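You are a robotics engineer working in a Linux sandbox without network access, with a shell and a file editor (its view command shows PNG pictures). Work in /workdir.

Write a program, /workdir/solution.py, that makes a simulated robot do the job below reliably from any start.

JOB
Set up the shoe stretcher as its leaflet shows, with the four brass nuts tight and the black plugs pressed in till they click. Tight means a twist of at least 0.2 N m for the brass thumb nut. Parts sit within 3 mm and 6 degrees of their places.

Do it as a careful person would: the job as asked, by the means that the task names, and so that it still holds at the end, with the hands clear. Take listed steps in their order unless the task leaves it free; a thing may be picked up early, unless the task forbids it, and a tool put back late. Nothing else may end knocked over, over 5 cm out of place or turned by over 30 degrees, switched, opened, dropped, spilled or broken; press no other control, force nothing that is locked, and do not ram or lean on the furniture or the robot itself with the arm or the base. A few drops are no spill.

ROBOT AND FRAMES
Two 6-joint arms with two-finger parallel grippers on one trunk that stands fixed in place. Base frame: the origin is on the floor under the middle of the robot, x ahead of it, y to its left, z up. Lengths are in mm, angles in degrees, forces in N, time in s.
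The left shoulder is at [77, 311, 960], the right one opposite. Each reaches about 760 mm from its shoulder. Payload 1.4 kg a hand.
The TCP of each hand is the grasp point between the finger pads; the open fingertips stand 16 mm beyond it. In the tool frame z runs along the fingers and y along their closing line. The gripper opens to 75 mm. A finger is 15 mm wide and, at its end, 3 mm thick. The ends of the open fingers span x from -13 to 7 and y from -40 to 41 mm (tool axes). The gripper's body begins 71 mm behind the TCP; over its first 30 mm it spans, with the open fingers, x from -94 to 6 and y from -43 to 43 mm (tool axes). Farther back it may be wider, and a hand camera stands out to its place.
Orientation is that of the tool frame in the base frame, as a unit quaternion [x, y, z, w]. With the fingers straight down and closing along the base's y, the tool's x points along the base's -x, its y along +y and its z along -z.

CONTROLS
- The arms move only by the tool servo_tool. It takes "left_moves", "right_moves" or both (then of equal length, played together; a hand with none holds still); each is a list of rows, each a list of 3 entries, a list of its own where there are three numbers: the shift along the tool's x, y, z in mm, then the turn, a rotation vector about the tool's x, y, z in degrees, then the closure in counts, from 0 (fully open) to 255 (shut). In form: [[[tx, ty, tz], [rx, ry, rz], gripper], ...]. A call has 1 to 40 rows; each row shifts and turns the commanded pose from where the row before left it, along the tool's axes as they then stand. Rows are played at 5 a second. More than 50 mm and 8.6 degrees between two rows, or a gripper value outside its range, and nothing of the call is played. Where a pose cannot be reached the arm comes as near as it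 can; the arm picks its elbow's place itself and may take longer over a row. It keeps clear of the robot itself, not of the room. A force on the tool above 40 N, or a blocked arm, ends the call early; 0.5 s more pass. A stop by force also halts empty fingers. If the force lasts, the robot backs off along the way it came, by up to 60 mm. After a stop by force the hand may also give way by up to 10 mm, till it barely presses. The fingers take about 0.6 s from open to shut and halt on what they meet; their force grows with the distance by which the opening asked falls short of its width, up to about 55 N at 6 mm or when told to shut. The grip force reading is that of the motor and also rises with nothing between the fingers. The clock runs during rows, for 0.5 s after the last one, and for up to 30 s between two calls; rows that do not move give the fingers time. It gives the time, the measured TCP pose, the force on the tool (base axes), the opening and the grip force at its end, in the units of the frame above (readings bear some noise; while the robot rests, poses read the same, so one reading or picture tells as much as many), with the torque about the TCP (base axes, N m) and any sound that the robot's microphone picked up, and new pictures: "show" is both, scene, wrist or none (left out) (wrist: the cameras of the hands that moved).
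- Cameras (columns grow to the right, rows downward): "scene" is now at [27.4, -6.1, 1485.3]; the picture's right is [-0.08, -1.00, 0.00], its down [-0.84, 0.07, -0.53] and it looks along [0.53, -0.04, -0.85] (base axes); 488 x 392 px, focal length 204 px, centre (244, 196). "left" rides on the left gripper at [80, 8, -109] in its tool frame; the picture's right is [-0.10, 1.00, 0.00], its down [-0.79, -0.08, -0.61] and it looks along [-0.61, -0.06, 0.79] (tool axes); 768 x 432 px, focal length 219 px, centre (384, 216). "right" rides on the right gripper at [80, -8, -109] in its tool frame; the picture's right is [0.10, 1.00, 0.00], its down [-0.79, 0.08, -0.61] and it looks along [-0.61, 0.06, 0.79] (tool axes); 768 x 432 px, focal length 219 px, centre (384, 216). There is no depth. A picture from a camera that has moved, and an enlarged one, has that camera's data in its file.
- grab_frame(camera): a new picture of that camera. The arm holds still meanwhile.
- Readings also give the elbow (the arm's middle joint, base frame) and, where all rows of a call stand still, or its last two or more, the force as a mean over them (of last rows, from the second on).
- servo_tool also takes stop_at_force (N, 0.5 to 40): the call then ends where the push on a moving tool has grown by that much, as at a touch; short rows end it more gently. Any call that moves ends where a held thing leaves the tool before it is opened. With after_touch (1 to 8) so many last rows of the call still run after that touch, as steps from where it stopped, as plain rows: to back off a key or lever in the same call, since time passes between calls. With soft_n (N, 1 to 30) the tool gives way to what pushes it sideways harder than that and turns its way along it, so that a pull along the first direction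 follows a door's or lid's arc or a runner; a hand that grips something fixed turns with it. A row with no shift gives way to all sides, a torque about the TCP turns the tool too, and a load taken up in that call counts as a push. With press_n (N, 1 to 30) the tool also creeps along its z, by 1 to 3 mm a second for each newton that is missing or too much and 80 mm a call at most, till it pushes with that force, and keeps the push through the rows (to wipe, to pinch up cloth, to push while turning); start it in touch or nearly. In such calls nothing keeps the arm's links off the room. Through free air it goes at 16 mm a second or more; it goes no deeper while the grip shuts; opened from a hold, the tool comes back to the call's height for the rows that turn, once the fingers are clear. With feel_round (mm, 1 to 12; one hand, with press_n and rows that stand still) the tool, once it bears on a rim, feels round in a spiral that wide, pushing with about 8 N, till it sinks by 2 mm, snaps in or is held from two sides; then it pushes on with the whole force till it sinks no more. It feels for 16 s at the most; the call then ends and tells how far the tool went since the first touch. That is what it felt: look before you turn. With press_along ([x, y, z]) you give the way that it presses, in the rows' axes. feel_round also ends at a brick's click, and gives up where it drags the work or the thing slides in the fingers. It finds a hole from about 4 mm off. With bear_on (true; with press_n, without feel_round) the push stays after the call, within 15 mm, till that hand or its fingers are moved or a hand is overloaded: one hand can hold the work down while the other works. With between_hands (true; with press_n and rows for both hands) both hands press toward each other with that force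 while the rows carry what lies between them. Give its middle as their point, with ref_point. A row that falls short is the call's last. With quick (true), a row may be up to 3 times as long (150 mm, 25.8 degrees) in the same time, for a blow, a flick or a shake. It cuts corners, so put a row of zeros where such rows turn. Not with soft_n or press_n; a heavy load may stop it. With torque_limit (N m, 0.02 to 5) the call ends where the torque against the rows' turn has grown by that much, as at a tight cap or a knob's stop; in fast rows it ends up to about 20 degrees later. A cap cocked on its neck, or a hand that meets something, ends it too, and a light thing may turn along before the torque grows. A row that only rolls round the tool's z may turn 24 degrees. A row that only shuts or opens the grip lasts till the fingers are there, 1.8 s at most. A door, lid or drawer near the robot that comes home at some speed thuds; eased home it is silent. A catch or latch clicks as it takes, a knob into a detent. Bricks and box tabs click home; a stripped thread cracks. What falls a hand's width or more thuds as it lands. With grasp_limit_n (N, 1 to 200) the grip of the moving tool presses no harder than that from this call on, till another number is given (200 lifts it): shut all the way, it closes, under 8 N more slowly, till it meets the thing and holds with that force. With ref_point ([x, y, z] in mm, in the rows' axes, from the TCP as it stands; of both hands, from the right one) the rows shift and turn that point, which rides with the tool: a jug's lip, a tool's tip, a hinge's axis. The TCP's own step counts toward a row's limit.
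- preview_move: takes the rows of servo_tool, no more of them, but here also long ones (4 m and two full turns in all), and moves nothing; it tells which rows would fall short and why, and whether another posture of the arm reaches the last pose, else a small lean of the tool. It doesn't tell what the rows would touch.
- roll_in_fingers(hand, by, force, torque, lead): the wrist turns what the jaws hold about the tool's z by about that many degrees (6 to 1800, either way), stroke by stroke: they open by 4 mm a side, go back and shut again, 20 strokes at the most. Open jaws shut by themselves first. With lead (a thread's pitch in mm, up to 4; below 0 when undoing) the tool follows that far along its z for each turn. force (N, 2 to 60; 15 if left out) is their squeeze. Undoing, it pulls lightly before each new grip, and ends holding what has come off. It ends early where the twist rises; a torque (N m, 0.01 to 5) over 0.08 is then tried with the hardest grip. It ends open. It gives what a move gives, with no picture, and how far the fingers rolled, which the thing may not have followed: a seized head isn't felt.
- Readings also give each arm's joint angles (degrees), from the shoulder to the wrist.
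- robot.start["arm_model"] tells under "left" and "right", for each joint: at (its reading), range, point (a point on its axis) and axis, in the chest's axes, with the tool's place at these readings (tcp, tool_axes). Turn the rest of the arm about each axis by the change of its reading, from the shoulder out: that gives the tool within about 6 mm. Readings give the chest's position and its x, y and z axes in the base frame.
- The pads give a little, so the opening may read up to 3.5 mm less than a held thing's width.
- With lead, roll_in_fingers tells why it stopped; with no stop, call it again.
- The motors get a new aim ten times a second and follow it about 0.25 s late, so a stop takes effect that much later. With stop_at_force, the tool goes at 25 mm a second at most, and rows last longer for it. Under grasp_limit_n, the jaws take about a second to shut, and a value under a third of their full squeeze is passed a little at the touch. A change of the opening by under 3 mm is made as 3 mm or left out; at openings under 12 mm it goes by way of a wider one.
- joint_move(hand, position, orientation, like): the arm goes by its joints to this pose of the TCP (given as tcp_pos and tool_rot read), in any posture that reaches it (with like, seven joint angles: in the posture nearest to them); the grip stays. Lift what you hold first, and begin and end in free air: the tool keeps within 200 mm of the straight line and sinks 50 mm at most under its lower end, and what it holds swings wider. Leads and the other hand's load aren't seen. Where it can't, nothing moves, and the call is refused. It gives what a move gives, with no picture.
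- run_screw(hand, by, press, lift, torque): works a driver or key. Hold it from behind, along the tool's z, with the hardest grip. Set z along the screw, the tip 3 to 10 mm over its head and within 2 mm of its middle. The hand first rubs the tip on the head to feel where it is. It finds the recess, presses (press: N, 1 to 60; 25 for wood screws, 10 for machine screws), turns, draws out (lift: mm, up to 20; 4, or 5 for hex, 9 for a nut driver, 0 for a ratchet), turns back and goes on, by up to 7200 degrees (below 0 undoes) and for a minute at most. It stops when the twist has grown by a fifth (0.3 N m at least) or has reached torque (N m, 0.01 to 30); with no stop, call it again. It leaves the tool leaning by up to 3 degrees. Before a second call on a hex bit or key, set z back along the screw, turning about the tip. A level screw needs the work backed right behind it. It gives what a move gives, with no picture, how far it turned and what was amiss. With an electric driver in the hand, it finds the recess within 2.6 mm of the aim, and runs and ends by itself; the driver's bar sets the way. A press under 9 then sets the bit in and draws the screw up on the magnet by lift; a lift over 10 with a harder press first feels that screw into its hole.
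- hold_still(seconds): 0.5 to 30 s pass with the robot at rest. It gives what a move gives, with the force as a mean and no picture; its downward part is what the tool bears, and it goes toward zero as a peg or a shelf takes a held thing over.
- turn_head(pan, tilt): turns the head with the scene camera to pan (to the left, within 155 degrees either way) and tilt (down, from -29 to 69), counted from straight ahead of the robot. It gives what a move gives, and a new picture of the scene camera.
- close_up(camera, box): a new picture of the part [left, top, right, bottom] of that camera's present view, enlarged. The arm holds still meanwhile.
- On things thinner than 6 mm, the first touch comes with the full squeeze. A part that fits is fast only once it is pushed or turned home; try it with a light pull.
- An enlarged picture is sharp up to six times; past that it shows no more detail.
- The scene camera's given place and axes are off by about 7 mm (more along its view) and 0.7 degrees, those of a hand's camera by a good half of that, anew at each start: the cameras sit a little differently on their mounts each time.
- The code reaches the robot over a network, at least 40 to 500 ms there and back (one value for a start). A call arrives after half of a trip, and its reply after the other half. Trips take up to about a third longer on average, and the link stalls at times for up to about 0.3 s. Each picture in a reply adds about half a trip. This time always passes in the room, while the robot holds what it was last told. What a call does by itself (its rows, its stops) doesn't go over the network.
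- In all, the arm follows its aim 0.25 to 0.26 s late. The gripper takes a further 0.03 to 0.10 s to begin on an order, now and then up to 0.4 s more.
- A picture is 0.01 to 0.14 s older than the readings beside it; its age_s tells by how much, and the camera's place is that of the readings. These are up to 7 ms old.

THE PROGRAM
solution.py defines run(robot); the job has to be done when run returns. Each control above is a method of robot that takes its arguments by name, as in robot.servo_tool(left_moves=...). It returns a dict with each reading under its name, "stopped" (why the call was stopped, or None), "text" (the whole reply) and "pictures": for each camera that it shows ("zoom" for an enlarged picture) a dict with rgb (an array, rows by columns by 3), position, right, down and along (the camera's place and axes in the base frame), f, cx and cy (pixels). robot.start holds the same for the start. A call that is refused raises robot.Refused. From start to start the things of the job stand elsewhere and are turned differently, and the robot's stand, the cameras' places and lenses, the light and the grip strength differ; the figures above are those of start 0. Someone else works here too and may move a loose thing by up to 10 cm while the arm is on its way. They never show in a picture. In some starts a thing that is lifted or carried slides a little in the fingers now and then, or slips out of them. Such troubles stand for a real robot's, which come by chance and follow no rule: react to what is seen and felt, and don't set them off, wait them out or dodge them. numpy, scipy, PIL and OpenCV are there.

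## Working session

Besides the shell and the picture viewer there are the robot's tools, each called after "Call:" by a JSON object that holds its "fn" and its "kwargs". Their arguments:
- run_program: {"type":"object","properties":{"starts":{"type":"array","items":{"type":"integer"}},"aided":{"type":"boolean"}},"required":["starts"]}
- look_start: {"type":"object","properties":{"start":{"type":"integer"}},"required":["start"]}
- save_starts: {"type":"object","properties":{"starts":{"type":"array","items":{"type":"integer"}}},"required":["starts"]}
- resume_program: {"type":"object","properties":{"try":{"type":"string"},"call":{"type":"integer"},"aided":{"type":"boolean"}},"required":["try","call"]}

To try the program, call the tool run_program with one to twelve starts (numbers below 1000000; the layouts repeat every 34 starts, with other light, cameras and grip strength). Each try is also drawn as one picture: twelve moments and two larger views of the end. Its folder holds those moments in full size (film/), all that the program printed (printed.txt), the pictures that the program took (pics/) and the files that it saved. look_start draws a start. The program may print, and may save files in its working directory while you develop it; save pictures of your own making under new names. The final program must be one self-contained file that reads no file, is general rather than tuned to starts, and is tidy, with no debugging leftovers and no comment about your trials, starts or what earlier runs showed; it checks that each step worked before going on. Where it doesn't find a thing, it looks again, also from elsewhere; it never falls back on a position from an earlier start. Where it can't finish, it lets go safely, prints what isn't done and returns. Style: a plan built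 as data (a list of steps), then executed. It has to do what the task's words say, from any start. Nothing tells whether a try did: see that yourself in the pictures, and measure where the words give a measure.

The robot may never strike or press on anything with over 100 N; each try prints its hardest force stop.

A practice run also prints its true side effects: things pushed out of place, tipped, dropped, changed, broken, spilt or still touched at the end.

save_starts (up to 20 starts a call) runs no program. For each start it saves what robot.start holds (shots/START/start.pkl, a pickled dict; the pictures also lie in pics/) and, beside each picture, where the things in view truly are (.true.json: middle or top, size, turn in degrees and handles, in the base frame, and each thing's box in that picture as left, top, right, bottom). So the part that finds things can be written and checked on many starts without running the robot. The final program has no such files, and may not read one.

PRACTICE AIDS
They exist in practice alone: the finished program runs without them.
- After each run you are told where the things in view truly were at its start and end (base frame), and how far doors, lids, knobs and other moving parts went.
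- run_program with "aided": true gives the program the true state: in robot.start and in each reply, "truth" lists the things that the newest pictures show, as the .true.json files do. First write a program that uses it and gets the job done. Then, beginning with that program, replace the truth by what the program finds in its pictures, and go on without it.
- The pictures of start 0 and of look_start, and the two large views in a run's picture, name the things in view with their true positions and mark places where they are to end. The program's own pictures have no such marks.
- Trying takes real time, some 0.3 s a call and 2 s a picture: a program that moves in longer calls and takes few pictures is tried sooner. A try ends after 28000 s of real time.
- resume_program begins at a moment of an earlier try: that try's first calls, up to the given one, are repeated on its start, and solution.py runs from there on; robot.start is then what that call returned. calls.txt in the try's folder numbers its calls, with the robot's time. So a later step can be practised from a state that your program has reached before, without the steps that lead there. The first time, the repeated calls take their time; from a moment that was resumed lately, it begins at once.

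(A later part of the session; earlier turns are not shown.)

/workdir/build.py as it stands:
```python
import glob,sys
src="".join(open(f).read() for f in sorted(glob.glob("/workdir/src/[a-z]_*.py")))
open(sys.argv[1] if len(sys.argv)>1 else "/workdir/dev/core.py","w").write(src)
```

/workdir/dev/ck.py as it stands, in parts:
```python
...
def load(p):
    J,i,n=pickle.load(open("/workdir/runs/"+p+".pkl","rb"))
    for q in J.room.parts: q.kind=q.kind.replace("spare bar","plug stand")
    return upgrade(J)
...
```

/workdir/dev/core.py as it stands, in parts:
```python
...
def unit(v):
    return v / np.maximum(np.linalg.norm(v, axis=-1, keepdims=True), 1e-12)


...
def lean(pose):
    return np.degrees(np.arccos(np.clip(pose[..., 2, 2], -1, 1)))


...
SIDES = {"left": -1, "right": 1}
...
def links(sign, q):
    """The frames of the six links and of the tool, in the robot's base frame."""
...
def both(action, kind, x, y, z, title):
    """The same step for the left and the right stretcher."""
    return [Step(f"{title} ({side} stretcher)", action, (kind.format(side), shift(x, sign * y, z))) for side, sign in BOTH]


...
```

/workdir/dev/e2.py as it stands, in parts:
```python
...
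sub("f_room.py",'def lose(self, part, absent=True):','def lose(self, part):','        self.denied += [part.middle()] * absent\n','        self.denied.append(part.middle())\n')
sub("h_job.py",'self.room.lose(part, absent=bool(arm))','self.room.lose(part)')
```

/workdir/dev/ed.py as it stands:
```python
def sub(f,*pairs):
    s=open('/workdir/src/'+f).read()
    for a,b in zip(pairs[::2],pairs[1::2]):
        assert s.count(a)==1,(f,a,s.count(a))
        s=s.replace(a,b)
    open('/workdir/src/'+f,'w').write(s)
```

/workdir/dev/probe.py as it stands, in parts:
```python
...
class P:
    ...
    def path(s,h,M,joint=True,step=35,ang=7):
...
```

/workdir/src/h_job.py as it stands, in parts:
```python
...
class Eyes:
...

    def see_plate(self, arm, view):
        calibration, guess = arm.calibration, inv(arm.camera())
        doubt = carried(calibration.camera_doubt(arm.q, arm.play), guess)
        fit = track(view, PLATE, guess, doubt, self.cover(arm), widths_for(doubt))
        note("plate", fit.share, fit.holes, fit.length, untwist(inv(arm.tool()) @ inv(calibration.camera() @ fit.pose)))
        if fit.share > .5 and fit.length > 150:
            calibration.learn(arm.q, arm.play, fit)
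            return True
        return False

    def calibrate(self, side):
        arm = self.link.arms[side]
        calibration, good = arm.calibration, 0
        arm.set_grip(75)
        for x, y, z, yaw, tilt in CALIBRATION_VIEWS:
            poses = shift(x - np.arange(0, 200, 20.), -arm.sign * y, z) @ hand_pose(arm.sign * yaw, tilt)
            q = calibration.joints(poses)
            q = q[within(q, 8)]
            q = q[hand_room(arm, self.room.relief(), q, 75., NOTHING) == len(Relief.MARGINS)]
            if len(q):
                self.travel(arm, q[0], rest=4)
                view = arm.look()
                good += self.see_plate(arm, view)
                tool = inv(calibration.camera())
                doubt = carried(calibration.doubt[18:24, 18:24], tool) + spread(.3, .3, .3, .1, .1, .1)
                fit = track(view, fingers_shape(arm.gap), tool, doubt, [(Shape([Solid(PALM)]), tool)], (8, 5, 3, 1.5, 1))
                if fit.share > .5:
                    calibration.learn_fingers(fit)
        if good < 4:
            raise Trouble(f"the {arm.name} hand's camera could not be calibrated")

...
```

View /workdir/v/m.png

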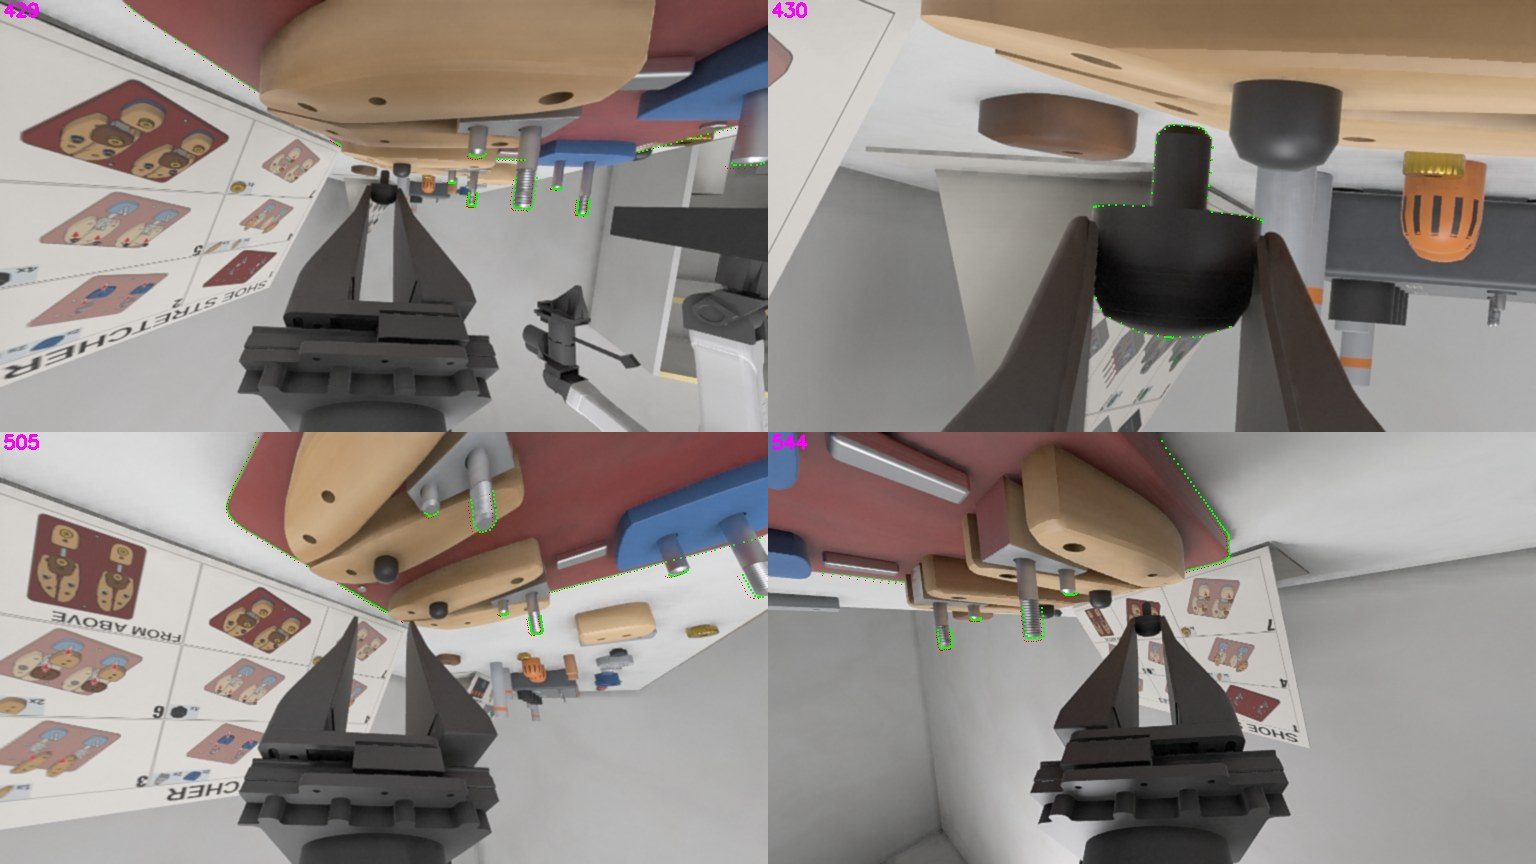

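```bash
cd /workdir/dev; cat > t36.py <<'EOF'
import pickle,glob,re,numpy as np
from core import *
np.set_printoptions(precision=1,suppress=True,linewidth=200)
def arrs(l): return [np.array(a.split(),float) for a in re.findall(r"\[([^\]]*)\]",l)]
rows=[]
for run in sorted(glob.glob("/workdir/runs/05[3567]_*")+glob.glob("/workdir/runs/06[01]_*")):
    try: L={r["n"]:r for r in pickle.load(open(run+"/log.pkl","rb"))}
    except Exception: continue
    held=[];pecks=[];lastn=None
    for l in open(run+"/notes.txt"):
        w=l.split()
        if w[1]=="gripped": held=[];pecks=[]
        if w[1]=="held" and w[2]=="plug" and w[0]!=lastn: held.append(arrs(l)[0]); lastn=w[0]
        if w[1]=="peck": pecks.append((int(w[0]),arrs(l)))
        if w[1]=="in" and pecks:
            n,a=pecks[-1]; r=L[n]; h=[k for k in r["kw"] if k.endswith("_moves")][0][:-6]; T=links(SIDES[h],r["q"][h])[6]
            u=unit(T[:2,2]); at_=a[0][:2]+a[1]; fin=arrs(l)[0]
            rows.append((len(pecks),held[0][0],held[0][2],sum(x[0] for x in held),sum(x[2] for x in held),at_@u,at_@(-u[1],u[0]),180-lean(T),T[0,3]))
R=np.array(rows); print(len(R)); 
print("pecks first-x first-z sum-x sum-z along across tilt x")
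for k in (R[:,7]>42,R[:,7]<42): print(k.sum(),R[k].mean(0),R[k].std(0),np.median(R[k],0))
print(R[R[:,0]>4])
print(np.corrcoef(R[R[:,7]>42][:,[4,5]].T))
EOF
python3 t36.py; grep -n "plug" ../src/b_shapes.py
```

```text
78:    "plug stand": block("grey", mirrored([(-17.3, 12), (-16.1, 14.8), (-13.3, 16), (63.3, 16), (66.1, 14.8), (67.3, 12)]),
84:    # The plug's origin is under its head, the nut's in its lower face.
85:    "plug": Shape([Solid(lathe([(9, 0), (9, 7.8), (7.1, 11.2), (3.3, 12.7), (.5, 13)]), "black", 1.5),
91:NEEDED = [kind for kind in SHAPES if kind != "plug stand"]Traceback (most recent call last):
  File "/workdir/dev/t36.py", line 17, in <module>
    u=unit(T[:2,2]); at_=a[0][:2]+a[1]; fin=arrs(l)[0]
                                            ~~~~^^^
  File "/workdir/dev/t36.py", line 4, in arrs
    def arrs(l): return [np.array(a.split(),float) for a in re.findall(r"\[([^\]]*)\]",l)]
                         ~~~~~~~~^^^^^^^^^^^^^^^^^
ValueError: could not convert string to float: "'nut'"
```

```bash
cd /workdir/dev; sed -i 's/if w\[1\]=="in" and pecks:/if w[1]=="in" and w[2]!="the" and pecks:/' t36.py; python3 t36.py
```

```text
141
pecks first-x first-z sum-x sum-z along across tilt x
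135 [  3.4  -0.5   0.6  -0.8   1.   -0.9  -0.   55.  503.6] [ 4.5  0.8  0.6  0.9  0.8  0.8  0.9  4.7 53.6] [  2.   -0.6   0.6  -0.9   0.9  -0.9  -0.1  56.4 486.7]
6 [  4.3   0.3  -0.2   0.1   0.   -0.    0.1  41.6 505.7] [ 2.   1.2  0.4  1.2  0.5  0.4  0.7  0.3 47.4] [  3.5   0.8  -0.3   0.4  -0.1   0.   -0.2  41.5 508.4]
[[  5.    0.4   1.2   0.1   1.6  -0.3  -2.4  55.9 538.1]
 [  5.   -1.2   0.1  -1.4   0.4  -1.7   1.2  56.3 535.3]
 [  8.   -0.2   1.1  -0.6   1.7  -1.1  -0.3  61.2 476.1]
 [  6.   -1.    0.7  -1.4   1.3  -1.    1.9  57.3 532.7]
 [  8.   -0.1  -0.5  -0.1  -0.6  -2.    0.1  61.  579.7]
 [  6.   -0.4  -0.1  -0.5  -0.2  -2.   -1.2  57.6 571.5]
 [ 24.   -1.7   0.3  -2.3   1.1  -0.9  -1.1  59.4 460.5]
 [  5.   -0.2   0.   -0.4   0.2  -1.2  -0.7  58.4 485.8]
 [  5.   -0.5   0.7  -0.6   0.8  -0.8   0.1  54.2 488.3]
 [  8.   -0.1   0.4  -0.4   0.7  -1.8  -0.   43.8 441.5]
 [  7.    0.9   0.3   0.9   0.3  -0.1  -0.5  41.3 424.9]
 [ 10.   -0.7   1.5  -1.3   2.5  -2.    1.2  55.8 421.9]
 [  6.   -1.1   0.7  -1.6   1.4  -1.5  -1.5  56.4 538. ]
 [  7.    0.   -0.6  -0.3  -0.4   0.3  -0.6  41.4 534.4]
 [ 26.   -0.    0.4  -0.3   0.9  -2.2   2.1  59.1 583.1]
 [ 13.   -0.    1.4  -0.4   2.1  -2.3  -0.1  57.9 584.1]
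 [  7.    0.8   2.7  -0.5   4.6  -1.7  -0.9  55.4 538.8]
 [ 11.   -1.3  -0.   -1.4   0.    0.8   0.1  54.7 484.2]
 [ 17.   -0.2  -1.    0.   -1.7  -1.   -0.3  51.5 594.6]
 [  7.   -0.7   0.6  -1.    1.1  -0.6  -1.7  57.6 582. ]
 [  5.   -1.3   0.4  -1.5   0.6  -1.4   1.7  56.6 586.9]
 [  7.   -0.1   0.9  -0.3   1.1  -1.7   0.3  57.1 570.7]
 [ 22.   -0.5   0.9  -0.8   1.5  -3.   -1.4  56.9 584.8]
 [ 11.   -0.8   0.7  -1.1   1.4  -2.3  -1.   59.5 580.6]
 [ 27.   -0.8   1.1  -1.2   2.   -3.6  -0.7  57.3 584.4]]
[[ 1.  -0.1]
 [-0.1  1. ]]
```

```bash
cd /workdir; cat runs/05[3567]_*/notes.txt runs/060_*/notes.txt | awk '$2=="plate"' | wc -l; cat runs/05[3567]_*/notes.txt runs/060_*/notes.txt | awk '$2=="plate" && ($3<=.5 || $5<=150)' | sort -k3 -n | cut -c1-90 | awk 'NR%2'; sed -n 60,129p src/b_shapes.py
```

```text
1670
458 plate 0.07 0.04 18.21 [ 0.4 -0.2  0.3  0.   0.  -0. ]
377 plate 0.28 0.04 81.21 [-1.2  1.  -0.6 -0.1 -0.1  0.2]
373 plate 0.30 0.03 91.95 [-0.3 -0.2 -0.4  0.1 -0.  -0. ]
318 plate 0.31 0.06 101.21 [ 0.1  0.2 -0.1  0.  -0.  -0. ]
449 plate 0.31 0.04 95.68 [ 0.7 -0.   0.3  0.   0.   0. ]
325 plate 0.32 0.08 101.15 [ 1.4 -0.3  0.8  0.1  0.  -0.1]
275 plate 0.33 0.08 95.37 [ 0.2 -0.6  0.4  0.1  0.  -0.1]
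342 plate 0.33 0.05 96.91 [-0.3  0.2  0.1 -0.  -0.1  0.1]
290 plate 0.34 0.08 98.45 [-0.2  1.  -0.1 -0.1 -0.   0.1]
373 plate 0.34 0.06 102.19 [-0.2 -0.1 -0.5 -0.1  0.  -0. ]
312 plate 0.35 0.06 101.25 [-0.5 -0.7 -0.1  0.1 -0.  -0.1]
312 plate 0.35 0.09 100.81 [ 0.6 -0.4 -0.1 -0.   0.   0. ]
369 plate 0.35 0.11 101.23 [-0.1  0.3  0.2 -0.1  0.   0.1]
414 plate 0.35 0.10 106.55 [-0.1 -0.4 -0.3  0.1  0.1 -0.1]
300 plate 0.36 0.12 110.77 [ 0.4 -0.3  0.1  0.   0.1  0.1]
351 plate 0.36 0.07 104.02 [-0.4 -0.3 -0.1 -0.1  0.   0. ]
382 plate 0.36 0.10 103.74 [-0.1  0.4 -0.1 -0.1  0.1  0.1]
521 plate 0.36 0.11 105.41 [ 0.5  0.2  0.5 -0.1  0.   0.1]
327 plate 0.37 0.12 112.40 [-0.1  1.1 -0.  -0.1  0.   0.2]
365 plate 0.37 0.12 110.09 [-0.1 -0.6 -0.6  0.   0.1 -0.1]
392 plate 0.37 0.08 110.65 [-0.  -0.2 -0.2 -0.   0.   0. ]
458 plate 0.37 0.12 106.71 [ 0.2 -0.1  0.2 -0.1  0.   0.1]
377 plate 0.38 0.08 111.38 [-1.3 -0.3  0.2  0.1 -0.  -0.1]
395 plate 0.38 0.09 108.08 [-1.1 -0.5 -0.2  0.  -0.  -0.1]
534 plate 0.38 0.09 113.06 [ 0.3  0.7  0.4 -0.1 -0.   0.2]
342 plate 0.39 0.12 109.62 [-1.  -0.9 -0.1  0.1 -0.1 -0.1]
350 plate 0.39 0.10 109.74 [-1.2  1.2 -0.2 -0.1 -0.1  0.2]
533 plate 0.39 0.13 112.34 [1.  0.4 0.8 0.  0.1 0.1]
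369 plate 0.40 0.12 114.17 [-1.   0.5 -0.5 -0.1  0.   0. ]
396 plate 0.40 0.11 117.44 [-0.1 -0.1  0.3 -0.1  0.   0. ]
443 plate 0.40 0.11 113.89 [-0.4  0.4 -0.1 -0.   0.   0.1]
445 plate 0.41 0.15 99.96 [-0.3  0.4 -0.6 -0.1 -0.   0.2]
300 plate 0.42 0.15 125.73 [-0.5 -0.3  0.1  0.1  0.  -0.1]
447 plate 0.42 0.02 105.01 [ 0.9 -0.   0.1 -0.   0.1 -0. ]
401 plate 0.43 0.16 129.47 [-0.1 -0.1  0.1  0.1  0.1  0. ]
426 plate 0.44 0.11 138.52 [-0.1 -0.3  0.2  0.1 -0.  -0.1]
520 plate 0.45 0.13 126.71 [-0.6  0.2  0.1 -0.1 -0.   0.1]
824 plate 0.45 0.54 154.39 [ 0.3  0.8  0.3 -0.1  0.1  0.1]
313 plate 0.46 0.16 133.82 [-1.  -0.4 -0.1  0.1 -0.  -0. ]
390 plate 0.46 0.11 130.26 [-1.4  0.4 -0.1 -0.1 -0.1  0.1]
313 plate 0.47 0.08 137.32 [-0.8  0.5 -0.3 -0.1 -0.1  0.1]
400 plate 0.47 0.89 117.22 [-0.1  1.6  0.7 -0.1 -0.  -0.1]
196 plate 0.48 0.21 187.82 [ 0.1  2.2  0.2 -0.1  0.2  0. ]
374 plate 0.48 0.16 146.48 [-0.3  0.2  0.3 -0.1  0.   0.2]
484 plate 0.48 0.06 118.49 [ 1.3 -0.8  0.7 -0.   0.2 -0.1]
373 plate 0.49 0.39 246.50 [ 0.6  1.1  0.2 -0.1  0.1 -0.1]
497 plate 0.49 0.11 122.89 [ 0.8 -1.   0.7  0.   0.1 -0.1]
436 plate 0.50 0.10 135.81 [-1.1  0.  -0.5 -0.  -0.1  0. ]
450 plate 0.51 0.00 101.02 [-0.1  0.6  0.5 -0.  -0.   0. ]
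449 plate 0.52 0.17 128.86 [-0.  -0.1  0.3 -0.  -0.   0. ]
395 plate 0.53 0.04 86.63 [-0.2  0.  -0.1 -0.  -0.   0. ]
594 plate 0.53 0.04 145.68 [-0.3 -0.2 -0.2  0.1 -0.  -0.1]
456 plate 0.54 0.10 149.59 [ 0.7 -1.   0.2 -0.   0.1  0. ]
437 plate 0.56 0.06 109.35 [-0.2  0.2  0.6 -0.  -0.   0. ]
424 plate 0.57 0.08 112.63 [-2.6 -0.3 -0.1  0.1 -0.3  0.1]
872 plate 0.57 0.18 98.37 [-0.1  0.6 -0.2 -0.1 -0.1  0. ]
335 plate 0.58 0.20 124.93 [ 0.9  1.  -1.1 -0.2  0.1  0.2]
268 plate 0.60 0.21 120.27 [ 0.8  0.8  0.3 -0.1  0.1  0.1]
320 plate 0.60 0.16 120.30 [ 0.5 -0.3  0.3  0.  -0.  -0.1]
342 plate 0.61 0.13 107.50 [-0.7  0.2  0.3  0.  -0.1 -0. ]
291 plate 0.64 0.18 99.96 [-1.5 -0.7  0.4  0.  -0.1 -0. ]
547 plate 0.64 0.38 136.00 [ 0.2  0.4  0.4  0.1  0.  -0.1]
854 plate 0.69 0.04 108.10 [ 0.7 -0.3  0.3 -0.1  0.1  0. ]
636 plate 0.71 0.67 140.09 [ 0.2 -2.6  0.2  0.1 -0.1 -0. ]
451 plate 0.75 0.44 148.31 [ 0.6  0.9  0.1 -0.   0.   0. ]
               (100, 24.5), (123.1, 24), (135.2, 22.7), (136.2, 7.7), (128.2, -3), (117, -9.4), (106, -13.7),
               (92.6, -15.9), (79.8, -17), (69, -17.2), (54.5, -17.3), (37.8, -16.5), (9.3, -12.9), (-14.6, -9)]
    holes = [(0, 0, PIN_HOLE), (101, 5, PIN_HOLE), (67.2, .7, PLUG_HOLE)]
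    return block("wood", outline, 26, [(76, .09), (92, .1)], (3.7, 2.8), holes, side)


HEEL = mirrored([(-26.1, 0), (-25.1, 9.6), (-22.3, 17), (-17.1, 22.8), (-9.4, 26.3), (0, 28.2), (11, 29),
                 (28.6, 28.9), (42.7, 28.3), (45.5, 16), (46, 0)])
INSTEP = mirrored([(-18.3, 0), (-17.5, 11.5), (-14.3, 20.9), (-8.8, 26.8), (-1.5, 29.2), (12, 28.9), (21.8, 28.1),
                   (34.9, 24.3), (42.1, 18.1), (45.6, 8.4), (46.1, 0)])
HEEL_HOLES = [(0, 0, PIN_HOLE), (24, 0, PIN_HOLE)]
INSTEP_HOLES = [(0, 0, PIN_HOLE), (22, 0, PIN_HOLE)]

SHAPES = {
    "heel riser": block("blue", HEEL, 12, [], (.5, .5), HEEL_HOLES),
    "heel block": block("wood", HEEL, 34, [], (7.7, 6.8), HEEL_HOLES),
    "instep block": bevelled(block("brown", INSTEP, 20, [], (8, 5.5), INSTEP_HOLES), 14.9, .29),
    "wedge": block("grey", mirrored([(-12.1, 13.6), (31.1, 6.6)]), 26, [], (.6, .7), INSTEP_HOLES),
    "plug stand": block("grey", mirrored([(-17.3, 12), (-16.1, 14.8), (-13.3, 16), (63.3, 16), (66.1, 14.8), (67.3, 12)]),
                       17, [], (.6, .7), [(0, 0, 3.6), (50, 0, 3.6)]),
    "left inner toe": inner_toe(1),
    "right inner toe": inner_toe(-1),
    "left outer toe": outer_toe(1),
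    "right outer toe": outer_toe(-1),
    # The plug's origin is under its head, the nut's in its lower face.
    "plug": Shape([Solid(lathe([(9, 0), (9, 7.8), (7.1, 11.2), (3.3, 12.7), (.5, 13)]), "black", 1.5),
                   Solid(lathe([(3, 0), (3, -8), (1.9, -9.1)], n=12), "black", 1.5)]),
    "nut": Shape([Solid(lathe([(13.5, 4.4), (13.5, 13.3), (12.8, 14)]), "brass", 1.5),
                  Solid(lathe([(8.2, 0), (8.2, 4.9)]), "brass", 1.5)], [(0, 0, 4.25)], lambda x: 14 + 0 * x),
}

NEEDED = [kind for kind in SHAPES if kind != "plug stand"]

PINS = [(x, side * y, top) for side in (1, -1) for x, y, top in (
    (HEEL_POST, STRETCHER, POST_TOP), (HEEL_POST + 24, STRETCHER, DOWEL_TOP),
    (INSTEP_POST, STRETCHER, POST_TOP), (INSTEP_POST + 22, STRETCHER, DOWEL_TOP),
    (*INNER_PIN, PIN_TOP), (98, 44, PIN_TOP), (*OUTER_PIN, PIN_TOP), (92, 84, PIN_TOP))]


def base_plate():
    slab = [lathe([(15, TABLE), (15, -.7), (14.3, 0)], x, y, 16) for x in (-135, 135) for y in (-110, 110)]
    tips = [lathe([(4, top - 15)] * (top == POST_TOP) + [(3.9, top - 1.55), (3.1, top)], x, y, 16)
            for x, y, top in PINS]
    return Shape([Solid(np.vstack(slab), "red", 4)] + [Solid(tip, "steel") for tip in tips])


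PLATE = base_plate()
FITTINGS = Shape([Solid(lathe([(4, 0), (4, top)], x, y, 8)) for x, y, top in PINS]
                 + [Solid(box((-58, -26), (y - 6, y + 6), (0, 12))) for y in (STRETCHER, -STRETCHER)]
                 + [Solid(lathe([(6, 0), (6, 4)], x, 0, 8)) for x in (-135, 135)])


def finger(side, gap):
    """The tip, the root and the rear wing of a finger, from sections (z, x from, x to, inside, outside)."""
    pieces = ([(16, -2.8, 5, .5, 2.2), (14.8, -4.9, 6, .1, 2.8), (4, -14.4, 6, 0, 5.3), (-13, -29.8, 5.9, .8, 7.9)],
              [(-13, -29.8, 5.9, .8, 7.9), (-33, -49, 6, 1.8, 16), (-55, -70, 6, 3, 24), (-66, -70, 6, 3, 24)],
              [(-42, -66, -50, 2, 19), (-52, -94, -50, 3, 24), (-66, -94, -50, 3, 24)])
    return [np.vstack([box((a, b), side * (gap / 2 + np.array([inside, outside])), (z,))
                       for z, a, b, inside, outside in piece]) for piece in pieces]


PALM = box((-94, 6.5), (-42, 42), (-56, -86))


def hand_shape(gap):
    return Shape([Solid(piece) for side in (1, -1) for piece in finger(side, gap)] + [Solid(PALM)])


def fingers_shape(gap):
    return Shape([Solid(piece, "black") for side in (1, -1) for piece in finger(side, gap)[:2]])
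```

```bash
cd /workdir; cat > /tmp/e3.py <<'EOF'
import sys; sys.path.insert(0,"/workdir/dev")
from ed import sub
sub("h_job.py","def see_plate(self, arm, view):","def see_plate(self, arm, view, least=.3):",
"if fit.share > .5 and fit.length > 150:","if fit.share > least and fit.length > 300 * least:",
"good += self.see_plate(arm, view)","good += self.see_plate(arm, view, .5)")
sub("b_shapes.py","[(9, 0), (9, 7.8), (7.1, 11.2), (3.3, 12.7), (.5, 13)]","[(9.08, 0), (9.08, 7.8), (7.15, 11.25), (3.3, 12.75), (.5, 13)]")
EOF
python3 /tmp/e3.py; python3 build.py; grep -H TROUBLE runs/05[567]_*/notes.txt runs/060_*/notes.txt | grep -v "click" | sed 's/runs.//; s/.notes.txt//; s/start//; s/TROUBLE//; s/stretcher//; s/; the commanded.*//' | cut -c1-150
```

```text
055_1:124  fit the spreader wedge (right ) the wedge is not where it was
055_1:135  fit the spreader wedge (right ) the wedge is not where it was
055_1:173  fit the spreader wedge (right ) the wedge is not where it was
055_1:214  fit the spreader wedge (right ) the wedge is not where it was
055_1:258  fit the spreader wedge (right ) the wedge is not where it was
055_1:302  fit the spreader wedge (right ) the wedge is not where it was
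055_1:337  fit the spreader wedge (right ) the wedge is not where it was
055_1:376  fit the spreader wedge (right ) the wedge is not where it was
055_1:419  fit the spreader wedge (right ) the wedge is not where it was
055_1:464  fit the spreader wedge (right ) the wedge is not where it was
055_1:510  fit the spreader wedge (right ) the wedge is not where it was
055_1:557  fit the spreader wedge (right ) the wedge is not where it was
055_13:848  slip a nut over the heel post (left ) stopped in row 9 (left hand): the held thing left the tool
055_13:877  slip a nut over the heel post (left ) the nut is not where it was
055_17:702  fit the heel block (right ) the heel block was missed
055_19:331  stand a plug in the inner toe half (left ) no hand settled on the plug
055_3:496  move the nuts that the blocks would shut in the hand did not get to its place
055_3:511  move the nuts that the blocks would shut in stopped in row 4 (left hand): the force on the tool passed its limit at 40 N (the readings are 
055_7:627  move the nuts that the blocks would shut in the nut was missed
056_21:90  fit the heel riser (right ) the arm did not get to its place
056_22:198  fit the inner toe half (right ) stopped in row 8 (right hand): the held thing left the tool
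056_23:884  slip a nut over the heel post (right ) stopped in row 7 (right hand): the held thing left the tool
056_25:129  fit the spreader wedge (right ) the wedge is not where it was
056_25:144  fit the spreader wedge (right ) the wedge is not where it was
056_25:201  fit the spreader wedge (right ) the wedge is not where it was
056_25:240  fit the spreader wedge (right ) the wedge is not where it was
056_25:283  fit the spreader wedge (right ) the wedge is not where it was
056_25:328  fit the spreader wedge (right ) the wedge is not where it was
056_25:379  fit the spreader wedge (right ) the wedge is not where it was
056_25:428  fit the spreader wedge (right ) the wedge was missed
056_25:441  fit the spreader wedge (right ) the wedge was missed
056_25:455  fit the spreader wedge (right ) the wedge was missed
056_25:486  fit the spreader wedge (right ) the wedge was missed
056_25:497  fit the spreader wedge (right ) the wedge was missed
056_26:158  fit the heel riser (left ) the heel riser could not be held the right way
056_27:434  stand a plug in the outer toe half (right ) the plug is not where it was
056_27:484  stand a plug in the outer toe half (right ) the plug is not where it was
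056_27:528  stand a plug in the outer toe half (right ) no plug was found
056_27:550  stand a plug in the outer toe half (right ) the plug is not where it was
056_27:599  stand a plug in the outer toe half (right ) the plug is not where it was
056_27:649  stand a plug in the outer toe half (right ) the plug is not where it was
056_27:692  stand a plug in the outer toe half (right ) no plug was found
056_27:714  stand a plug in the outer toe half (right ) the plug is not where it was
056_27:764  stand a plug in the outer toe half (right ) the plug is not where it was
056_27:811  stand a plug in the outer toe half (right ) the plug is not where it was
056_27:859  stand a plug in the outer toe half (right ) the plug is not where it was
056_27:909  stand a plug in the outer toe half (right ) the plug is not where it was
057_28:639  slip a nut over the instep post (left ) the nut did not catch
057_30:618  fit the heel block (left ) stopped in row 6 (left hand): the held thing left the tool
057_31:74  fit the heel riser (right ) no way to grip the heel riser was found
057_31:78  fit the heel riser (right ) no way to grip the heel riser was found
057_31:82  fit the heel riser (right ) no way to grip the heel riser was found
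057_31:86  fit the heel riser (right ) no way to grip the heel riser was found
057_31:90  fit the heel riser (right ) no way to grip the heel riser was found
057_31:95  fit the heel riser (right ) no way to grip the heel riser was found
057_31:99  fit the heel riser (right ) no way to grip the heel riser was found
057_31:103  fit the heel riser (right ) no way to grip the heel riser was found
057_31:107  fit the heel riser (right ) no way to grip the heel riser was found
057_31:112  fit the heel riser (right ) no way to grip the heel riser was found
057_31:116  fit the heel riser (right ) no way to grip the heel riser was found
057_31:122  fit the heel riser (right ) no way to grip the heel riser was found
057_33:79  fit the heel riser (right ) no way to grip the heel riser was found
057_33:83  fit the heel riser (right ) no way to grip the heel riser was found
057_33:87  fit the heel riser (right ) no way to grip the heel riser was found
057_33:91  fit the heel riser (right ) no way to grip the heel riser was found
057_33:95  fit the heel riser (right ) no way to grip the heel riser was found
057_33:99  fit the heel riser (right ) no way to grip the heel riser was found
057_33:103  fit the heel riser (right ) no way to grip the heel riser was found
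057_33:111  fit the heel riser (right ) no way to grip the heel riser was found
057_33:116  fit the heel riser (right ) no way to grip the heel riser was found
057_33:123  fit the heel riser (right ) no way to grip the heel riser was found
057_33:127  fit the heel riser (right ) no way to grip the heel riser was found
057_33:133  fit the heel riser (right ) no way to grip the heel riser was found
060_1:141  fit the spreader wedge (right ) the wedge was missed
060_1:490  stand a plug in the outer toe half (right ) no way to grip the plug was found
060_1:500  stand a plug in the outer toe half (right ) no way to grip the plug was found
060_1:508  stand a plug in the outer toe half (right ) no way to grip the plug was found
060_1:514  stand a plug in the outer toe half (right ) no way to grip the plug was found
060_1:518  stand a plug in the outer toe half (right ) no way to grip the plug was found
060_1:524  stand a plug in the outer toe half (right ) no way to grip the plug was found
060_1:530  stand a plug in the outer toe half (right ) no way to grip the plug was found
060_1:536  stand a plug in the outer toe half (right ) no way to grip the plug was found
060_1:544  stand a plug in the outer toe half (right ) no way to grip the plug was found
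060_1:550  stand a plug in the outer toe half (right ) no way to grip the plug was found
060_1:554  stand a plug in the outer toe half (right ) no way to grip the plug was found
060_1:558  stand a plug in the outer toe half (right ) no way to grip the plug was found
060_33:367  stand a plug in the outer toe half (left ) no hand settled on the plug
060_33:841  slip a nut over the heel post (right ) the nut is not on its seat
060_33:883  slip a nut over the heel post (right ) no nut was found
060_33:933  slip a nut over the heel post (right ) the nut is not seen where it was
060_33:974  slip a nut over the heel post (right ) no nut was found
060_33:1019  slip a nut over the heel post (right ) the nut is not seen where it was
060_33:1060  slip a nut over the heel post (right ) no nut was found
060_33:1101  slip a nut over the heel post (right ) the nut is not seen where it was
060_33:1129  slip a nut over the heel post (right ) the nut is not seen where it was
060_33:1167  slip a nut over the heel post (right ) no nut was found
060_33:1207  slip a nut over the heel post (right ) the nut is not seen where it was
060_33:1249  slip a nut over the heel post (right ) no nut was found
060_33:1296  slip a nut over the heel post (right ) the nut is not seen where it was
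060_47:968  slip a nut over the instep post (left ) the nut is not seen where it was
060_59:407  stand a plug in the inner toe half (right ) the plug did not catch
```

```bash
cd /workdir; show(){ echo "== $1"; awk -v a=$2 -v b=$3 '$1>=a && $1<=b' runs/$1/notes.txt | grep -v " rival" | cut -c1-190; }; show 060_start33 321 400; show 060_start47 940 1010; show 056_start21 70 100
```

```text
== 060_start33
322 STEP 15 press the inner plug till it clicks (right stretcher) True clock 636 cpu 0
322 CHECKPOINT s15
322 route plug right 3.05 None True
325 loose plug 0.90 0.90 4.33 0.00 [-0.1 -2.2 -0. ]
327 loose plug 1.00 1.00 6.23 0.00 [1.  1.5 0.1]
327 route plug right 3.05 None True
330 loose plug 0.86 0.86 4.13 0.00 [-1.1 -1.3  0.3]
332 loose plug 1.00 1.00 6.23 0.00 [-0.9  2.1 -0.2]
332 route plug right 3.05 None True
335 loose plug 0.88 0.88 4.19 0.00 [ 0.6 -2.2 -0.1]
337 loose plug 1.00 1.00 6.23 0.00 [-0.7  2.2  0.1]
337 route plug right 3.05 None True
340 loose plug 0.87 0.87 4.25 0.00 [ 1.5 -1.4  0.1]
342 loose plug 1.00 1.00 6.15 0.00 [-1.1  1.3 -0.1]
342 route plug right 3.05 None True
345 loose plug 0.88 0.88 4.33 0.00 [ 0.8 -1.6  0.1]
347 loose plug 1.00 1.00 6.23 0.00 [-1.2  1.4 -0.1]
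347 route plug right 3.05 None True
350 loose plug 0.92 0.92 4.68 30.00 [  1.8  -0.6 181. ]
352 loose plug 1.00 1.00 6.15 0.00 [  -1.6    0.6 -181. ]
352 route plug right 3.05 None True
355 loose plug 0.91 0.91 4.69 68.00 [  1.6  -0.7 203.5]
357 loose plug 1.00 1.00 5.77 0.00 [  -1.6    0.3 -203.6]
357 route plug right 3.05 None True
360 loose plug 0.87 0.87 4.26 0.00 [ 1.3 -1.   0.5]
362 loose plug 1.00 1.00 5.85 0.00 [-0.7 -0.3 -0.4]
362 route plug right 3.05 None True
365 loose plug 0.88 0.88 4.33 0.00 [0.5 0.4 0.3]
367 loose plug 1.00 1.00 5.95 0.00 [-0.4  0.3 -0.6]
367 TROUBLE stand a plug in the outer toe half (left stretcher) no hand settled on the plug
367 route plug left 5.37 None False
371 loose plug 1.00 1.00 5.70 0.00 [-1.3 -1.3  0.3]
371 route plug left 5.37 None False
373 sink [-0.5  0.2  0.2] [0. 0. 0.]
374 sink [-0.2  0.1 -0.4] [-0.2  0.2  0.1]
375 touched 17.30
376 gripped 16.60 18.00
378 held plug 1.00 1.00 [ 1.2 -0.1  2.3  0.1 -0.2 -0.3]
378 held plug 1.00 1.00 [ 0.8 -0.1  3.1  0.1 -0.5 -0.3]
378 fit cost inf
378 set down 0.23 4.83 [  8. 278.  60.]
380 laid [ 0.6 -2.6  4.6  0.6 -0.  -0.3] [0.7 0.5 3.6]
382 route plug left 2.10 None True
385 loose plug 1.00 1.00 5.91 0.00 [-0.8  1.   0.2]
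385 route plug left 2.10 None True
387 sink [0.5 0.1 0.7] [0. 0. 0.]
388 sink [0.3 2.5 1.5] [-0.1 -0.3  0.4]
390 sink [-0.6 -3.3  0.2] [ 0.7 -0.8  0.9]
392 sink [-0.3 -0.5 -0.2] [-0.1 -0.2  0.9]
393 touched 17.00
394 gripped 16.60 18.00
396 held plug 1.00 1.00 [-0.5 -0.1  0.3  0.2  0.5 -0.3]
396 held plug 1.00 1.00 [-0.8 -0.   0.7  0.2  0.8 -0.5]
396 fit cost 1.25
398 plate 0.51 0.08 172.63 [-1.4 -0.6 -0.7  0.1 -0.2  0.1]
399 held plug 1.00 1.00 [-0.3 -0.1  0.4  0.   0.6  0.1]
399 held plug 1.00 1.00 [-0.5 -0.1  0.7  0.1  0.9  0.3]
== 060_start47
943 loose heel block 1.00 1.00 6.08 0.00 [2.5 1.7 0.1]
943 route heel block right 0.42 None True
946 sink [-0.9 -0.8 -1. ] [0. 0. 0.]
947 sink [ 0.2 -0.2 -0.9] [-0.6 -0.3 -0.5]
948 gripped 57.20 58.00
950 held heel block 1.00 1.00 [ 0.5 -0.4  0.1  0.5 -0.3  0.2]
950 held heel block 1.00 1.00 [ 0.5 -0.4  0.1  0.5 -0.3  0.2]
950 fit cost 0.21
952 plate 0.90 0.60 511.47 [-0.4 -0.8  0.3  0.1 -0.   0.1]
953 held heel block 0.90 1.00 [-0.3 -0.   0.4 -0.1  0.1 -0.1]
953 held heel block 0.91 1.00 [-0.3 -0.   0.4 -0.1  0.1 -0.1]
955 peck [-0.6  0.2 -6. ] [0. 0.] [0. 0. 0.] [ 0.1 -0.   0. ] [1.1 0.4 2.1]
956 down 0 34.00 [-0.5 -0.2 33.4 -0.   0.1  0. ] [2.2 0.9 7.1]
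957 down 1 34.00 [-0.3 -0.  20.  -0.1  0.1 -0.2] [-5.3 -2.8 -0.1]
958 down 0 3 [ 0.5  0.1  1.5  0.  -0.1 -0.2] [2.8 2.3 5.9]
961 fitted heel block 0.95 0.71 268.50 [ 0.2 -0.9  2.5  0.  -0.  -0.7]
961 STEP 24 fit the heel block (right stretcher) True clock 2201 cpu 1
961 CHECKPOINT s24
961 route nut left 1.06 None True
965 loose nut 0.11 0.34 0.78 0.00 [ 1.5 -0.2  0. ]
967 loose nut 0.15 0.00 1.10 0.00 [ 5.5  1.6 -0. ]
968 round []
968 TROUBLE slip a nut over the instep post (left stretcher) the nut is not seen where it was
979 newcomers lost [-167.2   55.6]
979 route nut left 0.66 None True
982 loose nut 1.00 1.00 7.38 0.00 [2.5 0.4 0. ]
982 route nut left 0.75 None True
984 sink [-0.1  0.3  0.8] [0. 0. 0.]
985 sink [-1.9 -0.4  0.2] [-0.   0.2  0.4]
987 sink [-2.2  1.8 -1. ] [-0.7  0.2  0.5]
989 sink [-0.3  0.2 -1.7] [-1.3  0.8  0.2]
990 touched 26.30
991 gripped 25.60 27.00
993 held nut 1.00 1.00 [ 0.8  0.3  0.8 -0.3  0.7 -0.3]
993 held nut 1.00 1.00 [ 0.7  0.3  0.9 -0.3  0.7 -0.2]
993 fit cost 0.27
995 plate 0.75 0.39 444.21 [ 1.   0.9 -0.4 -0.   0.1 -0. ]
996 held nut 1.00 1.00 [-0.1 -0.   0.1  0.2  0.1 -0. ]
996 held nut 1.00 1.00 [-0.1  0.   0.1  0.4  0.   0.1]
998 peck [-7.3  1.9 -0.9] [0. 0.] [0. 0. 0.] [-0.4  0.7  0. ] [-5.1  1.7  4.7]
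1000 peck [ 0.6 -1.3 -5.4] [0. 0.] [-2.2  1.1  0. ] [-0.  -0.1 -0. ] [ 0.5 -0.1  2.5]
1001 down 0 3 [ 1.4 -0.1  0.5  0.  -0.  -0. ] [-4.3  1.8  2.6]
1004 fitted nut 1.00 1.00 110.56 [0.4 0.3 3.  0.  0.2 0. ]
1004 STEP 25 slip a nut over the instep post (left stretcher) True clock 2297 cpu 10
1004 CHECKPOINT s25
1004 strokes left 27 166.00
1007 plate 0.81 1.00 280.95 [ 0.1  1.   1.9 -0.3 -0.   0.1]
1008 sink [-1.2  3.3 -1.5] [0. 0. 0.]
1010 sink [1.  0.1 0.6] [-1.9 -0.1 -0.9]
== 056_start21
73 loose heel riser 0.00 0.00 0.00 0.00 [0. 0. 0.]
75 loose heel riser 0.00 0.00 0.00 0.00 [-0.  0. -0.]
76 round [(1.88, 0, array([ 14.5, -78.6,   0. ]))]
77 loose heel riser 0.88 1.00 5.71 0.00 [-0.  -0.1 -0.1]
77 route heel riser left 18.21 [22.5 39.   0. ] None
79    + {'left hand out of reach, approached as far as the arm can': "row 24 (row 24: the arm would meet the robot's body; short by 19.0 mm and 0.0 degrees)"}
81 travel missed [  0.7 -34.5 -72.1  -0.2   0.4  -0.2]
83    + {'left hand out of reach, approached as far as the arm can': "row 6 (row 6: the arm would meet the robot's body; short by 19.0 mm and 1.0 degrees)"}
85 travel missed [ -0.2 -34.2 -71.3  -0.1  -0.1   0.1]
87    + {'left hand out of reach, approached as far as the arm can': "row 6 (row 6: the arm would meet the robot's body; short by 20.0 mm and 0.0 degrees)"}
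89 travel missed [  0.3 -35.1 -72.4  -0.1   0.2  -0.1]
90 TROUBLE fit the heel riser (right stretcher) the arm did not get to its place
90 route heel riser left 21.21 [22.5 39.   0. ] None
90 in the way ['heel block']
90 route heel block right 1.00 None True
94 loose heel block 0.91 1.00 5.58 0.00 [ 0.6 -2.2 -0.5]
94 route heel block right 1.00 None True
96 sink [-1.6 -0.2  0.6] [0. 0. 0.]
97 sink [-1.   0.  -1.2] [-0.9 -0.2  0.3]
98 gripped 57.20 58.00
99 set down 0.20 0.40 [ -74. -192.  100.]
```

```bash
cd /workdir; cat src/f_room.py
```

```text
# ---------------------------------------------------------------- the room

AREA = (-400, -620), (460, 640)
# The part of the table in which things are looked for, in the robot's base frame.
SEARCHED = box((175, 830), (-540, 580), (740,))
# The slab that the robot's trunk stands on, in the robot's base frame.
SLAB_FRONT, SLAB_TOP = 162., 858.
SLAB = Shape([Solid(box((-200, SLAB_FRONT + 2), (-430, 430), (797, SLAB_TOP + 2)), step=100)])


def find_slab(view, camera, robot):
    """Corrects the robot's pose in the world by the slab's front edge, where that stands out against the table."""
    xs, ys = np.arange(-24, 24.5, .5), np.arange(-420, 421, 20.)
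    points = at(inv(camera) @ robot, box(SLAB_FRONT + xs, ys, (SLAB_TOP,))).reshape(len(xs), len(ys), 3)
    light = np.log(view.sample(view.pixels(points)).sum(-1) + 20)
    steps = light[2:] - light[:-2]
    clear = steps.max(0) > .35
    if clear.mean() < .5:
        return robot @ shift(6)
    slope, offset = stats.theilslopes(xs[1:-1][steps.argmax(0)][clear], ys[clear], method="joint")[:2]
    return robot @ shift(offset) @ turn("z", -np.degrees(slope))


def table_plan(view, camera):
    return Plan(view, camera, *AREA, TABLE, [(SLAB, inv(view.given) @ shift(24))])


def survey_table(plan, known):
    """Where the table is, and how tall the unknown things on it can be at most."""
    smooth = cv2.GaussianBlur(np.log(plan.rgb + 8), (0, 0), .6)
    rough = cv2.morphologyEx(smooth, cv2.MORPH_GRADIENT, disc(2)).max(-1)
    plain = plan.valid & (rough < .035 + 2 * np.percentile(rough[plan.valid], 25)) & (plan.colourless > .5)
    own = np.max([polygon(plain.shape, plan.cells(at(pose, solid.points)))
                  for shape, pose in known for solid in shape.solids], 0)
    own = cv2.dilate(own, disc(10)) > 0
    labels = ndimage.label(cv2.morphologyEx(np.uint8(plain | own), cv2.MORPH_OPEN, disc(12)) > own)[0]
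    touches = np.bincount(labels[cv2.dilate(np.uint8(own), disc(4)) > 0], minlength=labels.max() + 1)
    touches[0] = 0
    table = polygon(plain.shape, np.argwhere((touches > .12 * touches.sum())[labels]))
    bare = ndimage.binary_dilation((touches > 10)[labels], iterations=15, mask=plain | own)
    strange = 1 - cv2.dilate(np.uint8(bare | own), disc(2))
    standing = cv2.morphologyEx(strange * plan.valid, cv2.MORPH_OPEN, disc(4)) & cv2.erode(table, disc(10))
    heights, eye = np.full(plain.shape, TABLE, np.float32), ((plan.eye[:2] - plan.low) / CELL)[::-1]
    for z in np.arange(TABLE + 6, 250, 6):
        heights[standing > 0] = z
        k = (plan.eye[2] - TABLE) / (plan.eye[2] - z)
        standing &= cv2.warpAffine(strange, np.c_[k * np.eye(2), (1 - k) * eye], plain.shape[::-1],
                                   flags=cv2.INTER_NEAREST | cv2.WARP_INVERSE_MAP, borderValue=1)
    return table > 0, heights


class Relief:
    """The heights of everything on the table, widened by each of several margins."""

    MARGINS = np.array([0, 1, 2, 3, 4, 6, 8, 11, 15])

    def __init__(self, clutter, things):
        self.heights = cv2.resize(np.int16(10 * clutter), None, fx=CELL, fy=CELL, interpolation=cv2.INTER_NEAREST)
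        for shape, pose in things:
            for solid in shape.solids:
                points = at(pose, solid.points)
                cells = points[:, :2] - AREA[0]
                low = np.clip(cells.min(0) - 1, 0, self.heights.shape).astype(int)
                patch = self.heights[low[0]:int(max(cells[:, 0].max(), 0)) + 2, low[1]:int(max(cells[:, 1].max(), 0)) + 2]
                if patch.size:
                    np.maximum(patch, int(10 * points[:, 2].max()), out=patch, where=polygon(patch.shape, cells - low) > 0)
        layer, layers = self.heights, []
        for margin in range(self.MARGINS[-1] + 1):
            layers += [layer] * (margin in self.MARGINS)
            layer = cv2.dilate(layer, cv2.getStructuringElement((cv2.MORPH_CROSS, cv2.MORPH_RECT)[margin % 2], (3, 3)))
        self.layers = np.stack(layers, -1).reshape(-1, len(layers))

    def cells(self, points):
        i, j = np.moveaxis(np.clip(points[..., :2] - AREA[0] + .5, 0, np.subtract(self.heights.shape, 1)).astype(int), -1, 0)
        return i * self.heights.shape[1] + j

    def room(self, points, need, slack):
        """How many margins each set of points keeps, passing above things by need plus slack times the margin."""
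        cells, spare = self.cells(points), 10 * (points[..., 2] - need)
        slack = 10 * np.broadcast_to(slack, spare.shape)
        close = np.nonzero(self.layers[cells, -1] + slack * self.MARGINS[-1] > spare)
        kept = np.full(spare.shape, len(self.MARGINS))
        kept[close] = (self.layers[cells[close]] + slack[close][:, None] * self.MARGINS <= spare[close][:, None]).sum(1)
        return kept.min(-1)


FINGER = np.vstack([np.vstack([piece, Solid(piece, step=step).samples]) for piece, step in zip(finger(1, 0), (5, 12, 16))])
FINGER = FINGER[np.unique(np.round(FINGER / 2.5), axis=0, return_index=True)[1]]
FINGER = FINGER[FINGER[:, 2] > -57]


def finger_points(gaps):
    return np.concatenate([(FINGER + np.multiply.outer(gaps, (0, .5, 0))[..., None, :]) * (1, side, 1) for side in (1, -1)], -2)


def hand_points(arm):
    """Points on the palm, the camera and the wrist, in the tool's frame."""
    camera = arm.calibration.mount @ shift(z=-11)
    return np.vstack([box(np.linspace(-94, 6.5, 8), np.linspace(-42, 42, 7), (-56,)),
                      box((-94, 6.5), np.linspace(-42, 42, 7), (-86,)),
                      at(camera, box(*[(-13, 0, 13)] * 3)), np.linspace((10, 0, -114), camera[:3, 3] - (15, 0, 0), 6),
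                      lathe([(30, -110), (30, -140)], -44, n=8), ball(42, (-44, 0, -166))])


def body_points(arm, frames):
    """Points on the hand without its fingers, and on the forearm."""
    return np.concatenate([at(frames[6], hand_points(arm)), at(frames[3], box((-90, -55), (-32, 0, 32), (35, 75, 115))),
                           at(frames[2], lathe([(42, z) for z in (130, 190, 245, 275)], -ELBOW_OFFSET, n=8))], -2)


def body_room(arm, relief, frames):
    """How many margins the hand keeps without its fingers; the posts are thin enough to need a test of their own."""
    tops = at(inv(frames[6]), [pin for pin in PINS if pin[2] == POST_TOP])
    palm = (np.abs(tops - PALM.mean(0)) - np.ptp(PALM, axis=0) / 2 - (4, 4, 2)).max(-1).min(-1)
    return np.minimum(relief.room(body_points(arm, frames), 3, 1), np.searchsorted(Relief.MARGINS, palm))


def own_room(arm, q, gap):
    """How many margins the hand keeps from the slab and the shoulder by the readings alone, which the robot goes by."""
    frames = links(arm.sign, q)
    x, _, z = np.moveaxis(np.concatenate([body_points(arm, frames), at(frames[6], finger_points(gap))], -2), -1, 0)
    hand = at(inv(frames[0]) @ frames[6], hand_points(arm))
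    shoulder = np.maximum(np.hypot(hand[..., 0], hand[..., 1]) - 62, hand[..., 2] - 70).min(-1)
    return np.searchsorted(Relief.MARGINS, np.minimum(np.maximum(x - SLAB_FRONT, z - SLAB_TOP).min(-1), shoulder) - 1)


def zone(place, radius):
    """A round patch of the table, as high as the tallest part, to be kept clear of."""
    return Shape([Solid(lathe([(radius, TABLE), (radius, TABLE + 36)]), step=100)]), shift(*place[:2])


class Room:
    """What is known of the table and the things on it; robot is the pose of the robot's base frame, plan the newest overview.

    Bare is where the table has ever been seen free of unknown things; upset are the kinds of part that may have fallen."""

    def __init__(self, robot, arms, plan):
        self.robot, self.arms, self.plan = robot, arms, plan
        self.table = self.clutter = None
        self.bare = np.zeros(plan.valid.shape, bool)
        self.parts, self.lost, self.denied, self.upset = [], [], [], set()

    def bounds(self):
        corners = at(self.robot, SEARCHED)[:, :2]
        return np.maximum(corners.min(0), (-360, -520)), np.minimum(corners.max(0), (440, 520))

    def loose(self, kind):
        return [part for part in self.parts if part.kind == kind and not part.fitted]

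    def fitted(self, kind, seat):
        return min((part for part in self.parts if part.kind == kind and part.fitted),
                   key=lambda part: np.linalg.norm(part.pose[:3, 3] - seat[:3, 3]))

    def lose(self, part):
        """Forgets where a part is, and keeps the hands over the place where it may be."""
        self.parts.remove(part)
        self.denied.append(part.middle())
        self.lost.append(part.middle())
        self.upset.add(part.kind)

    def things(self, *without):
        return [(PLATE, np.eye(4)), (FITTINGS, np.eye(4))] + [(part.shape, part.pose) for part in self.parts if part not in without]

    def survey(self):
        self.table, self.clutter = survey_table(self.plan, self.things())
        self.bare |= self.table & (self.clutter <= TABLE)

    def cells(self, points):
        return tuple(np.moveaxis(np.clip((points[..., :2] - AREA[0]) / CELL, 0, np.subtract(self.bare.shape, 1)).astype(int), -1, 0))

    def newcomers(self):
        """The places of unknown things that stand where the table was bare, the largest first."""
        labels, count = ndimage.label(ndimage.binary_opening(self.bare & (self.clutter > TABLE), disc(6)))
        spots = sorted((np.argwhere(labels == label + 1) for label in range(count)), key=len, reverse=True)
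        return [AREA[0] + CELL * cells.mean(0) for cells in spots[:3]]

    def relief(self, *without, more=()):
        return Relief(self.clutter, [*self.things(*without), *more, *(zone(place, 150) for place in self.lost), (SLAB, self.robot)])

    def support(self, *without):
        """A test of whether a newly found part lies clear of the known ones and has something to rest on."""
        def test(part):
            points = at(part.pose, np.vstack([SURFACES[part.kind], part.shape.centre]))
            over = points[:, 2] - relief.heights.ravel()[relief.cells(points)] / 10
            return (over[-1] > 0 and over.min() < 5 and (self.bare[self.cells(part.middle())] or not part.tumbled())
                    and not any(part.overlaps(other) for other in self.parts if other not in without))

        relief = Relief(np.full(self.plan.valid.shape, TABLE), self.things(*without))
        return test

    def inside(self, points):
        """How far points lie inside the table's edge."""
        depth = ndimage.distance_transform_edt(self.table) - ndimage.distance_transform_edt(~self.table)
        return CELL * depth[self.cells(points)]

    def free_spots(self, relief, radius, count=30):
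        """Places on the table with this much space round them, the most spacious first."""
        free = self.table & (relief.heights[::int(CELL), ::int(CELL)] <= 10 * TABLE)
        space, spots = CELL * ndimage.distance_transform_edt(free), []
        x, y = np.meshgrid(*(np.arange(a, b, CELL) for a, b in zip(*AREA)), indexing="ij")
        shoulders = [arm.shoulder() for arm in self.arms]
        space *= np.min([np.hypot(x - sx, y - sy) for sx, sy, _ in shoulders], 0) < 560
        while len(spots) < count and space.max() > radius:
            k = np.unravel_index(space.argmax(), space.shape)
            spots.append((x[k], y[k]))
            space[np.hypot(x - x[k], y - y[k]) < 45] = 0
        return spots

    def stops(self, relief, kind):
        """Poses in which a part could be laid down."""
        spots = self.free_spots(relief, 14 + min(SHAPES[kind].radius, 34), 8 if kind == "nut" else 30)
        stops = np.array([resting(kind, x, y, yaw) for x, y in spots
                          for yaw in range(0, 360, 360 if kind == "nut" else 20)]).reshape(-1, 4, 4)
        return stops[relief.room(at(stops, SURFACES[kind]), -.5, 0) >= 7]
```

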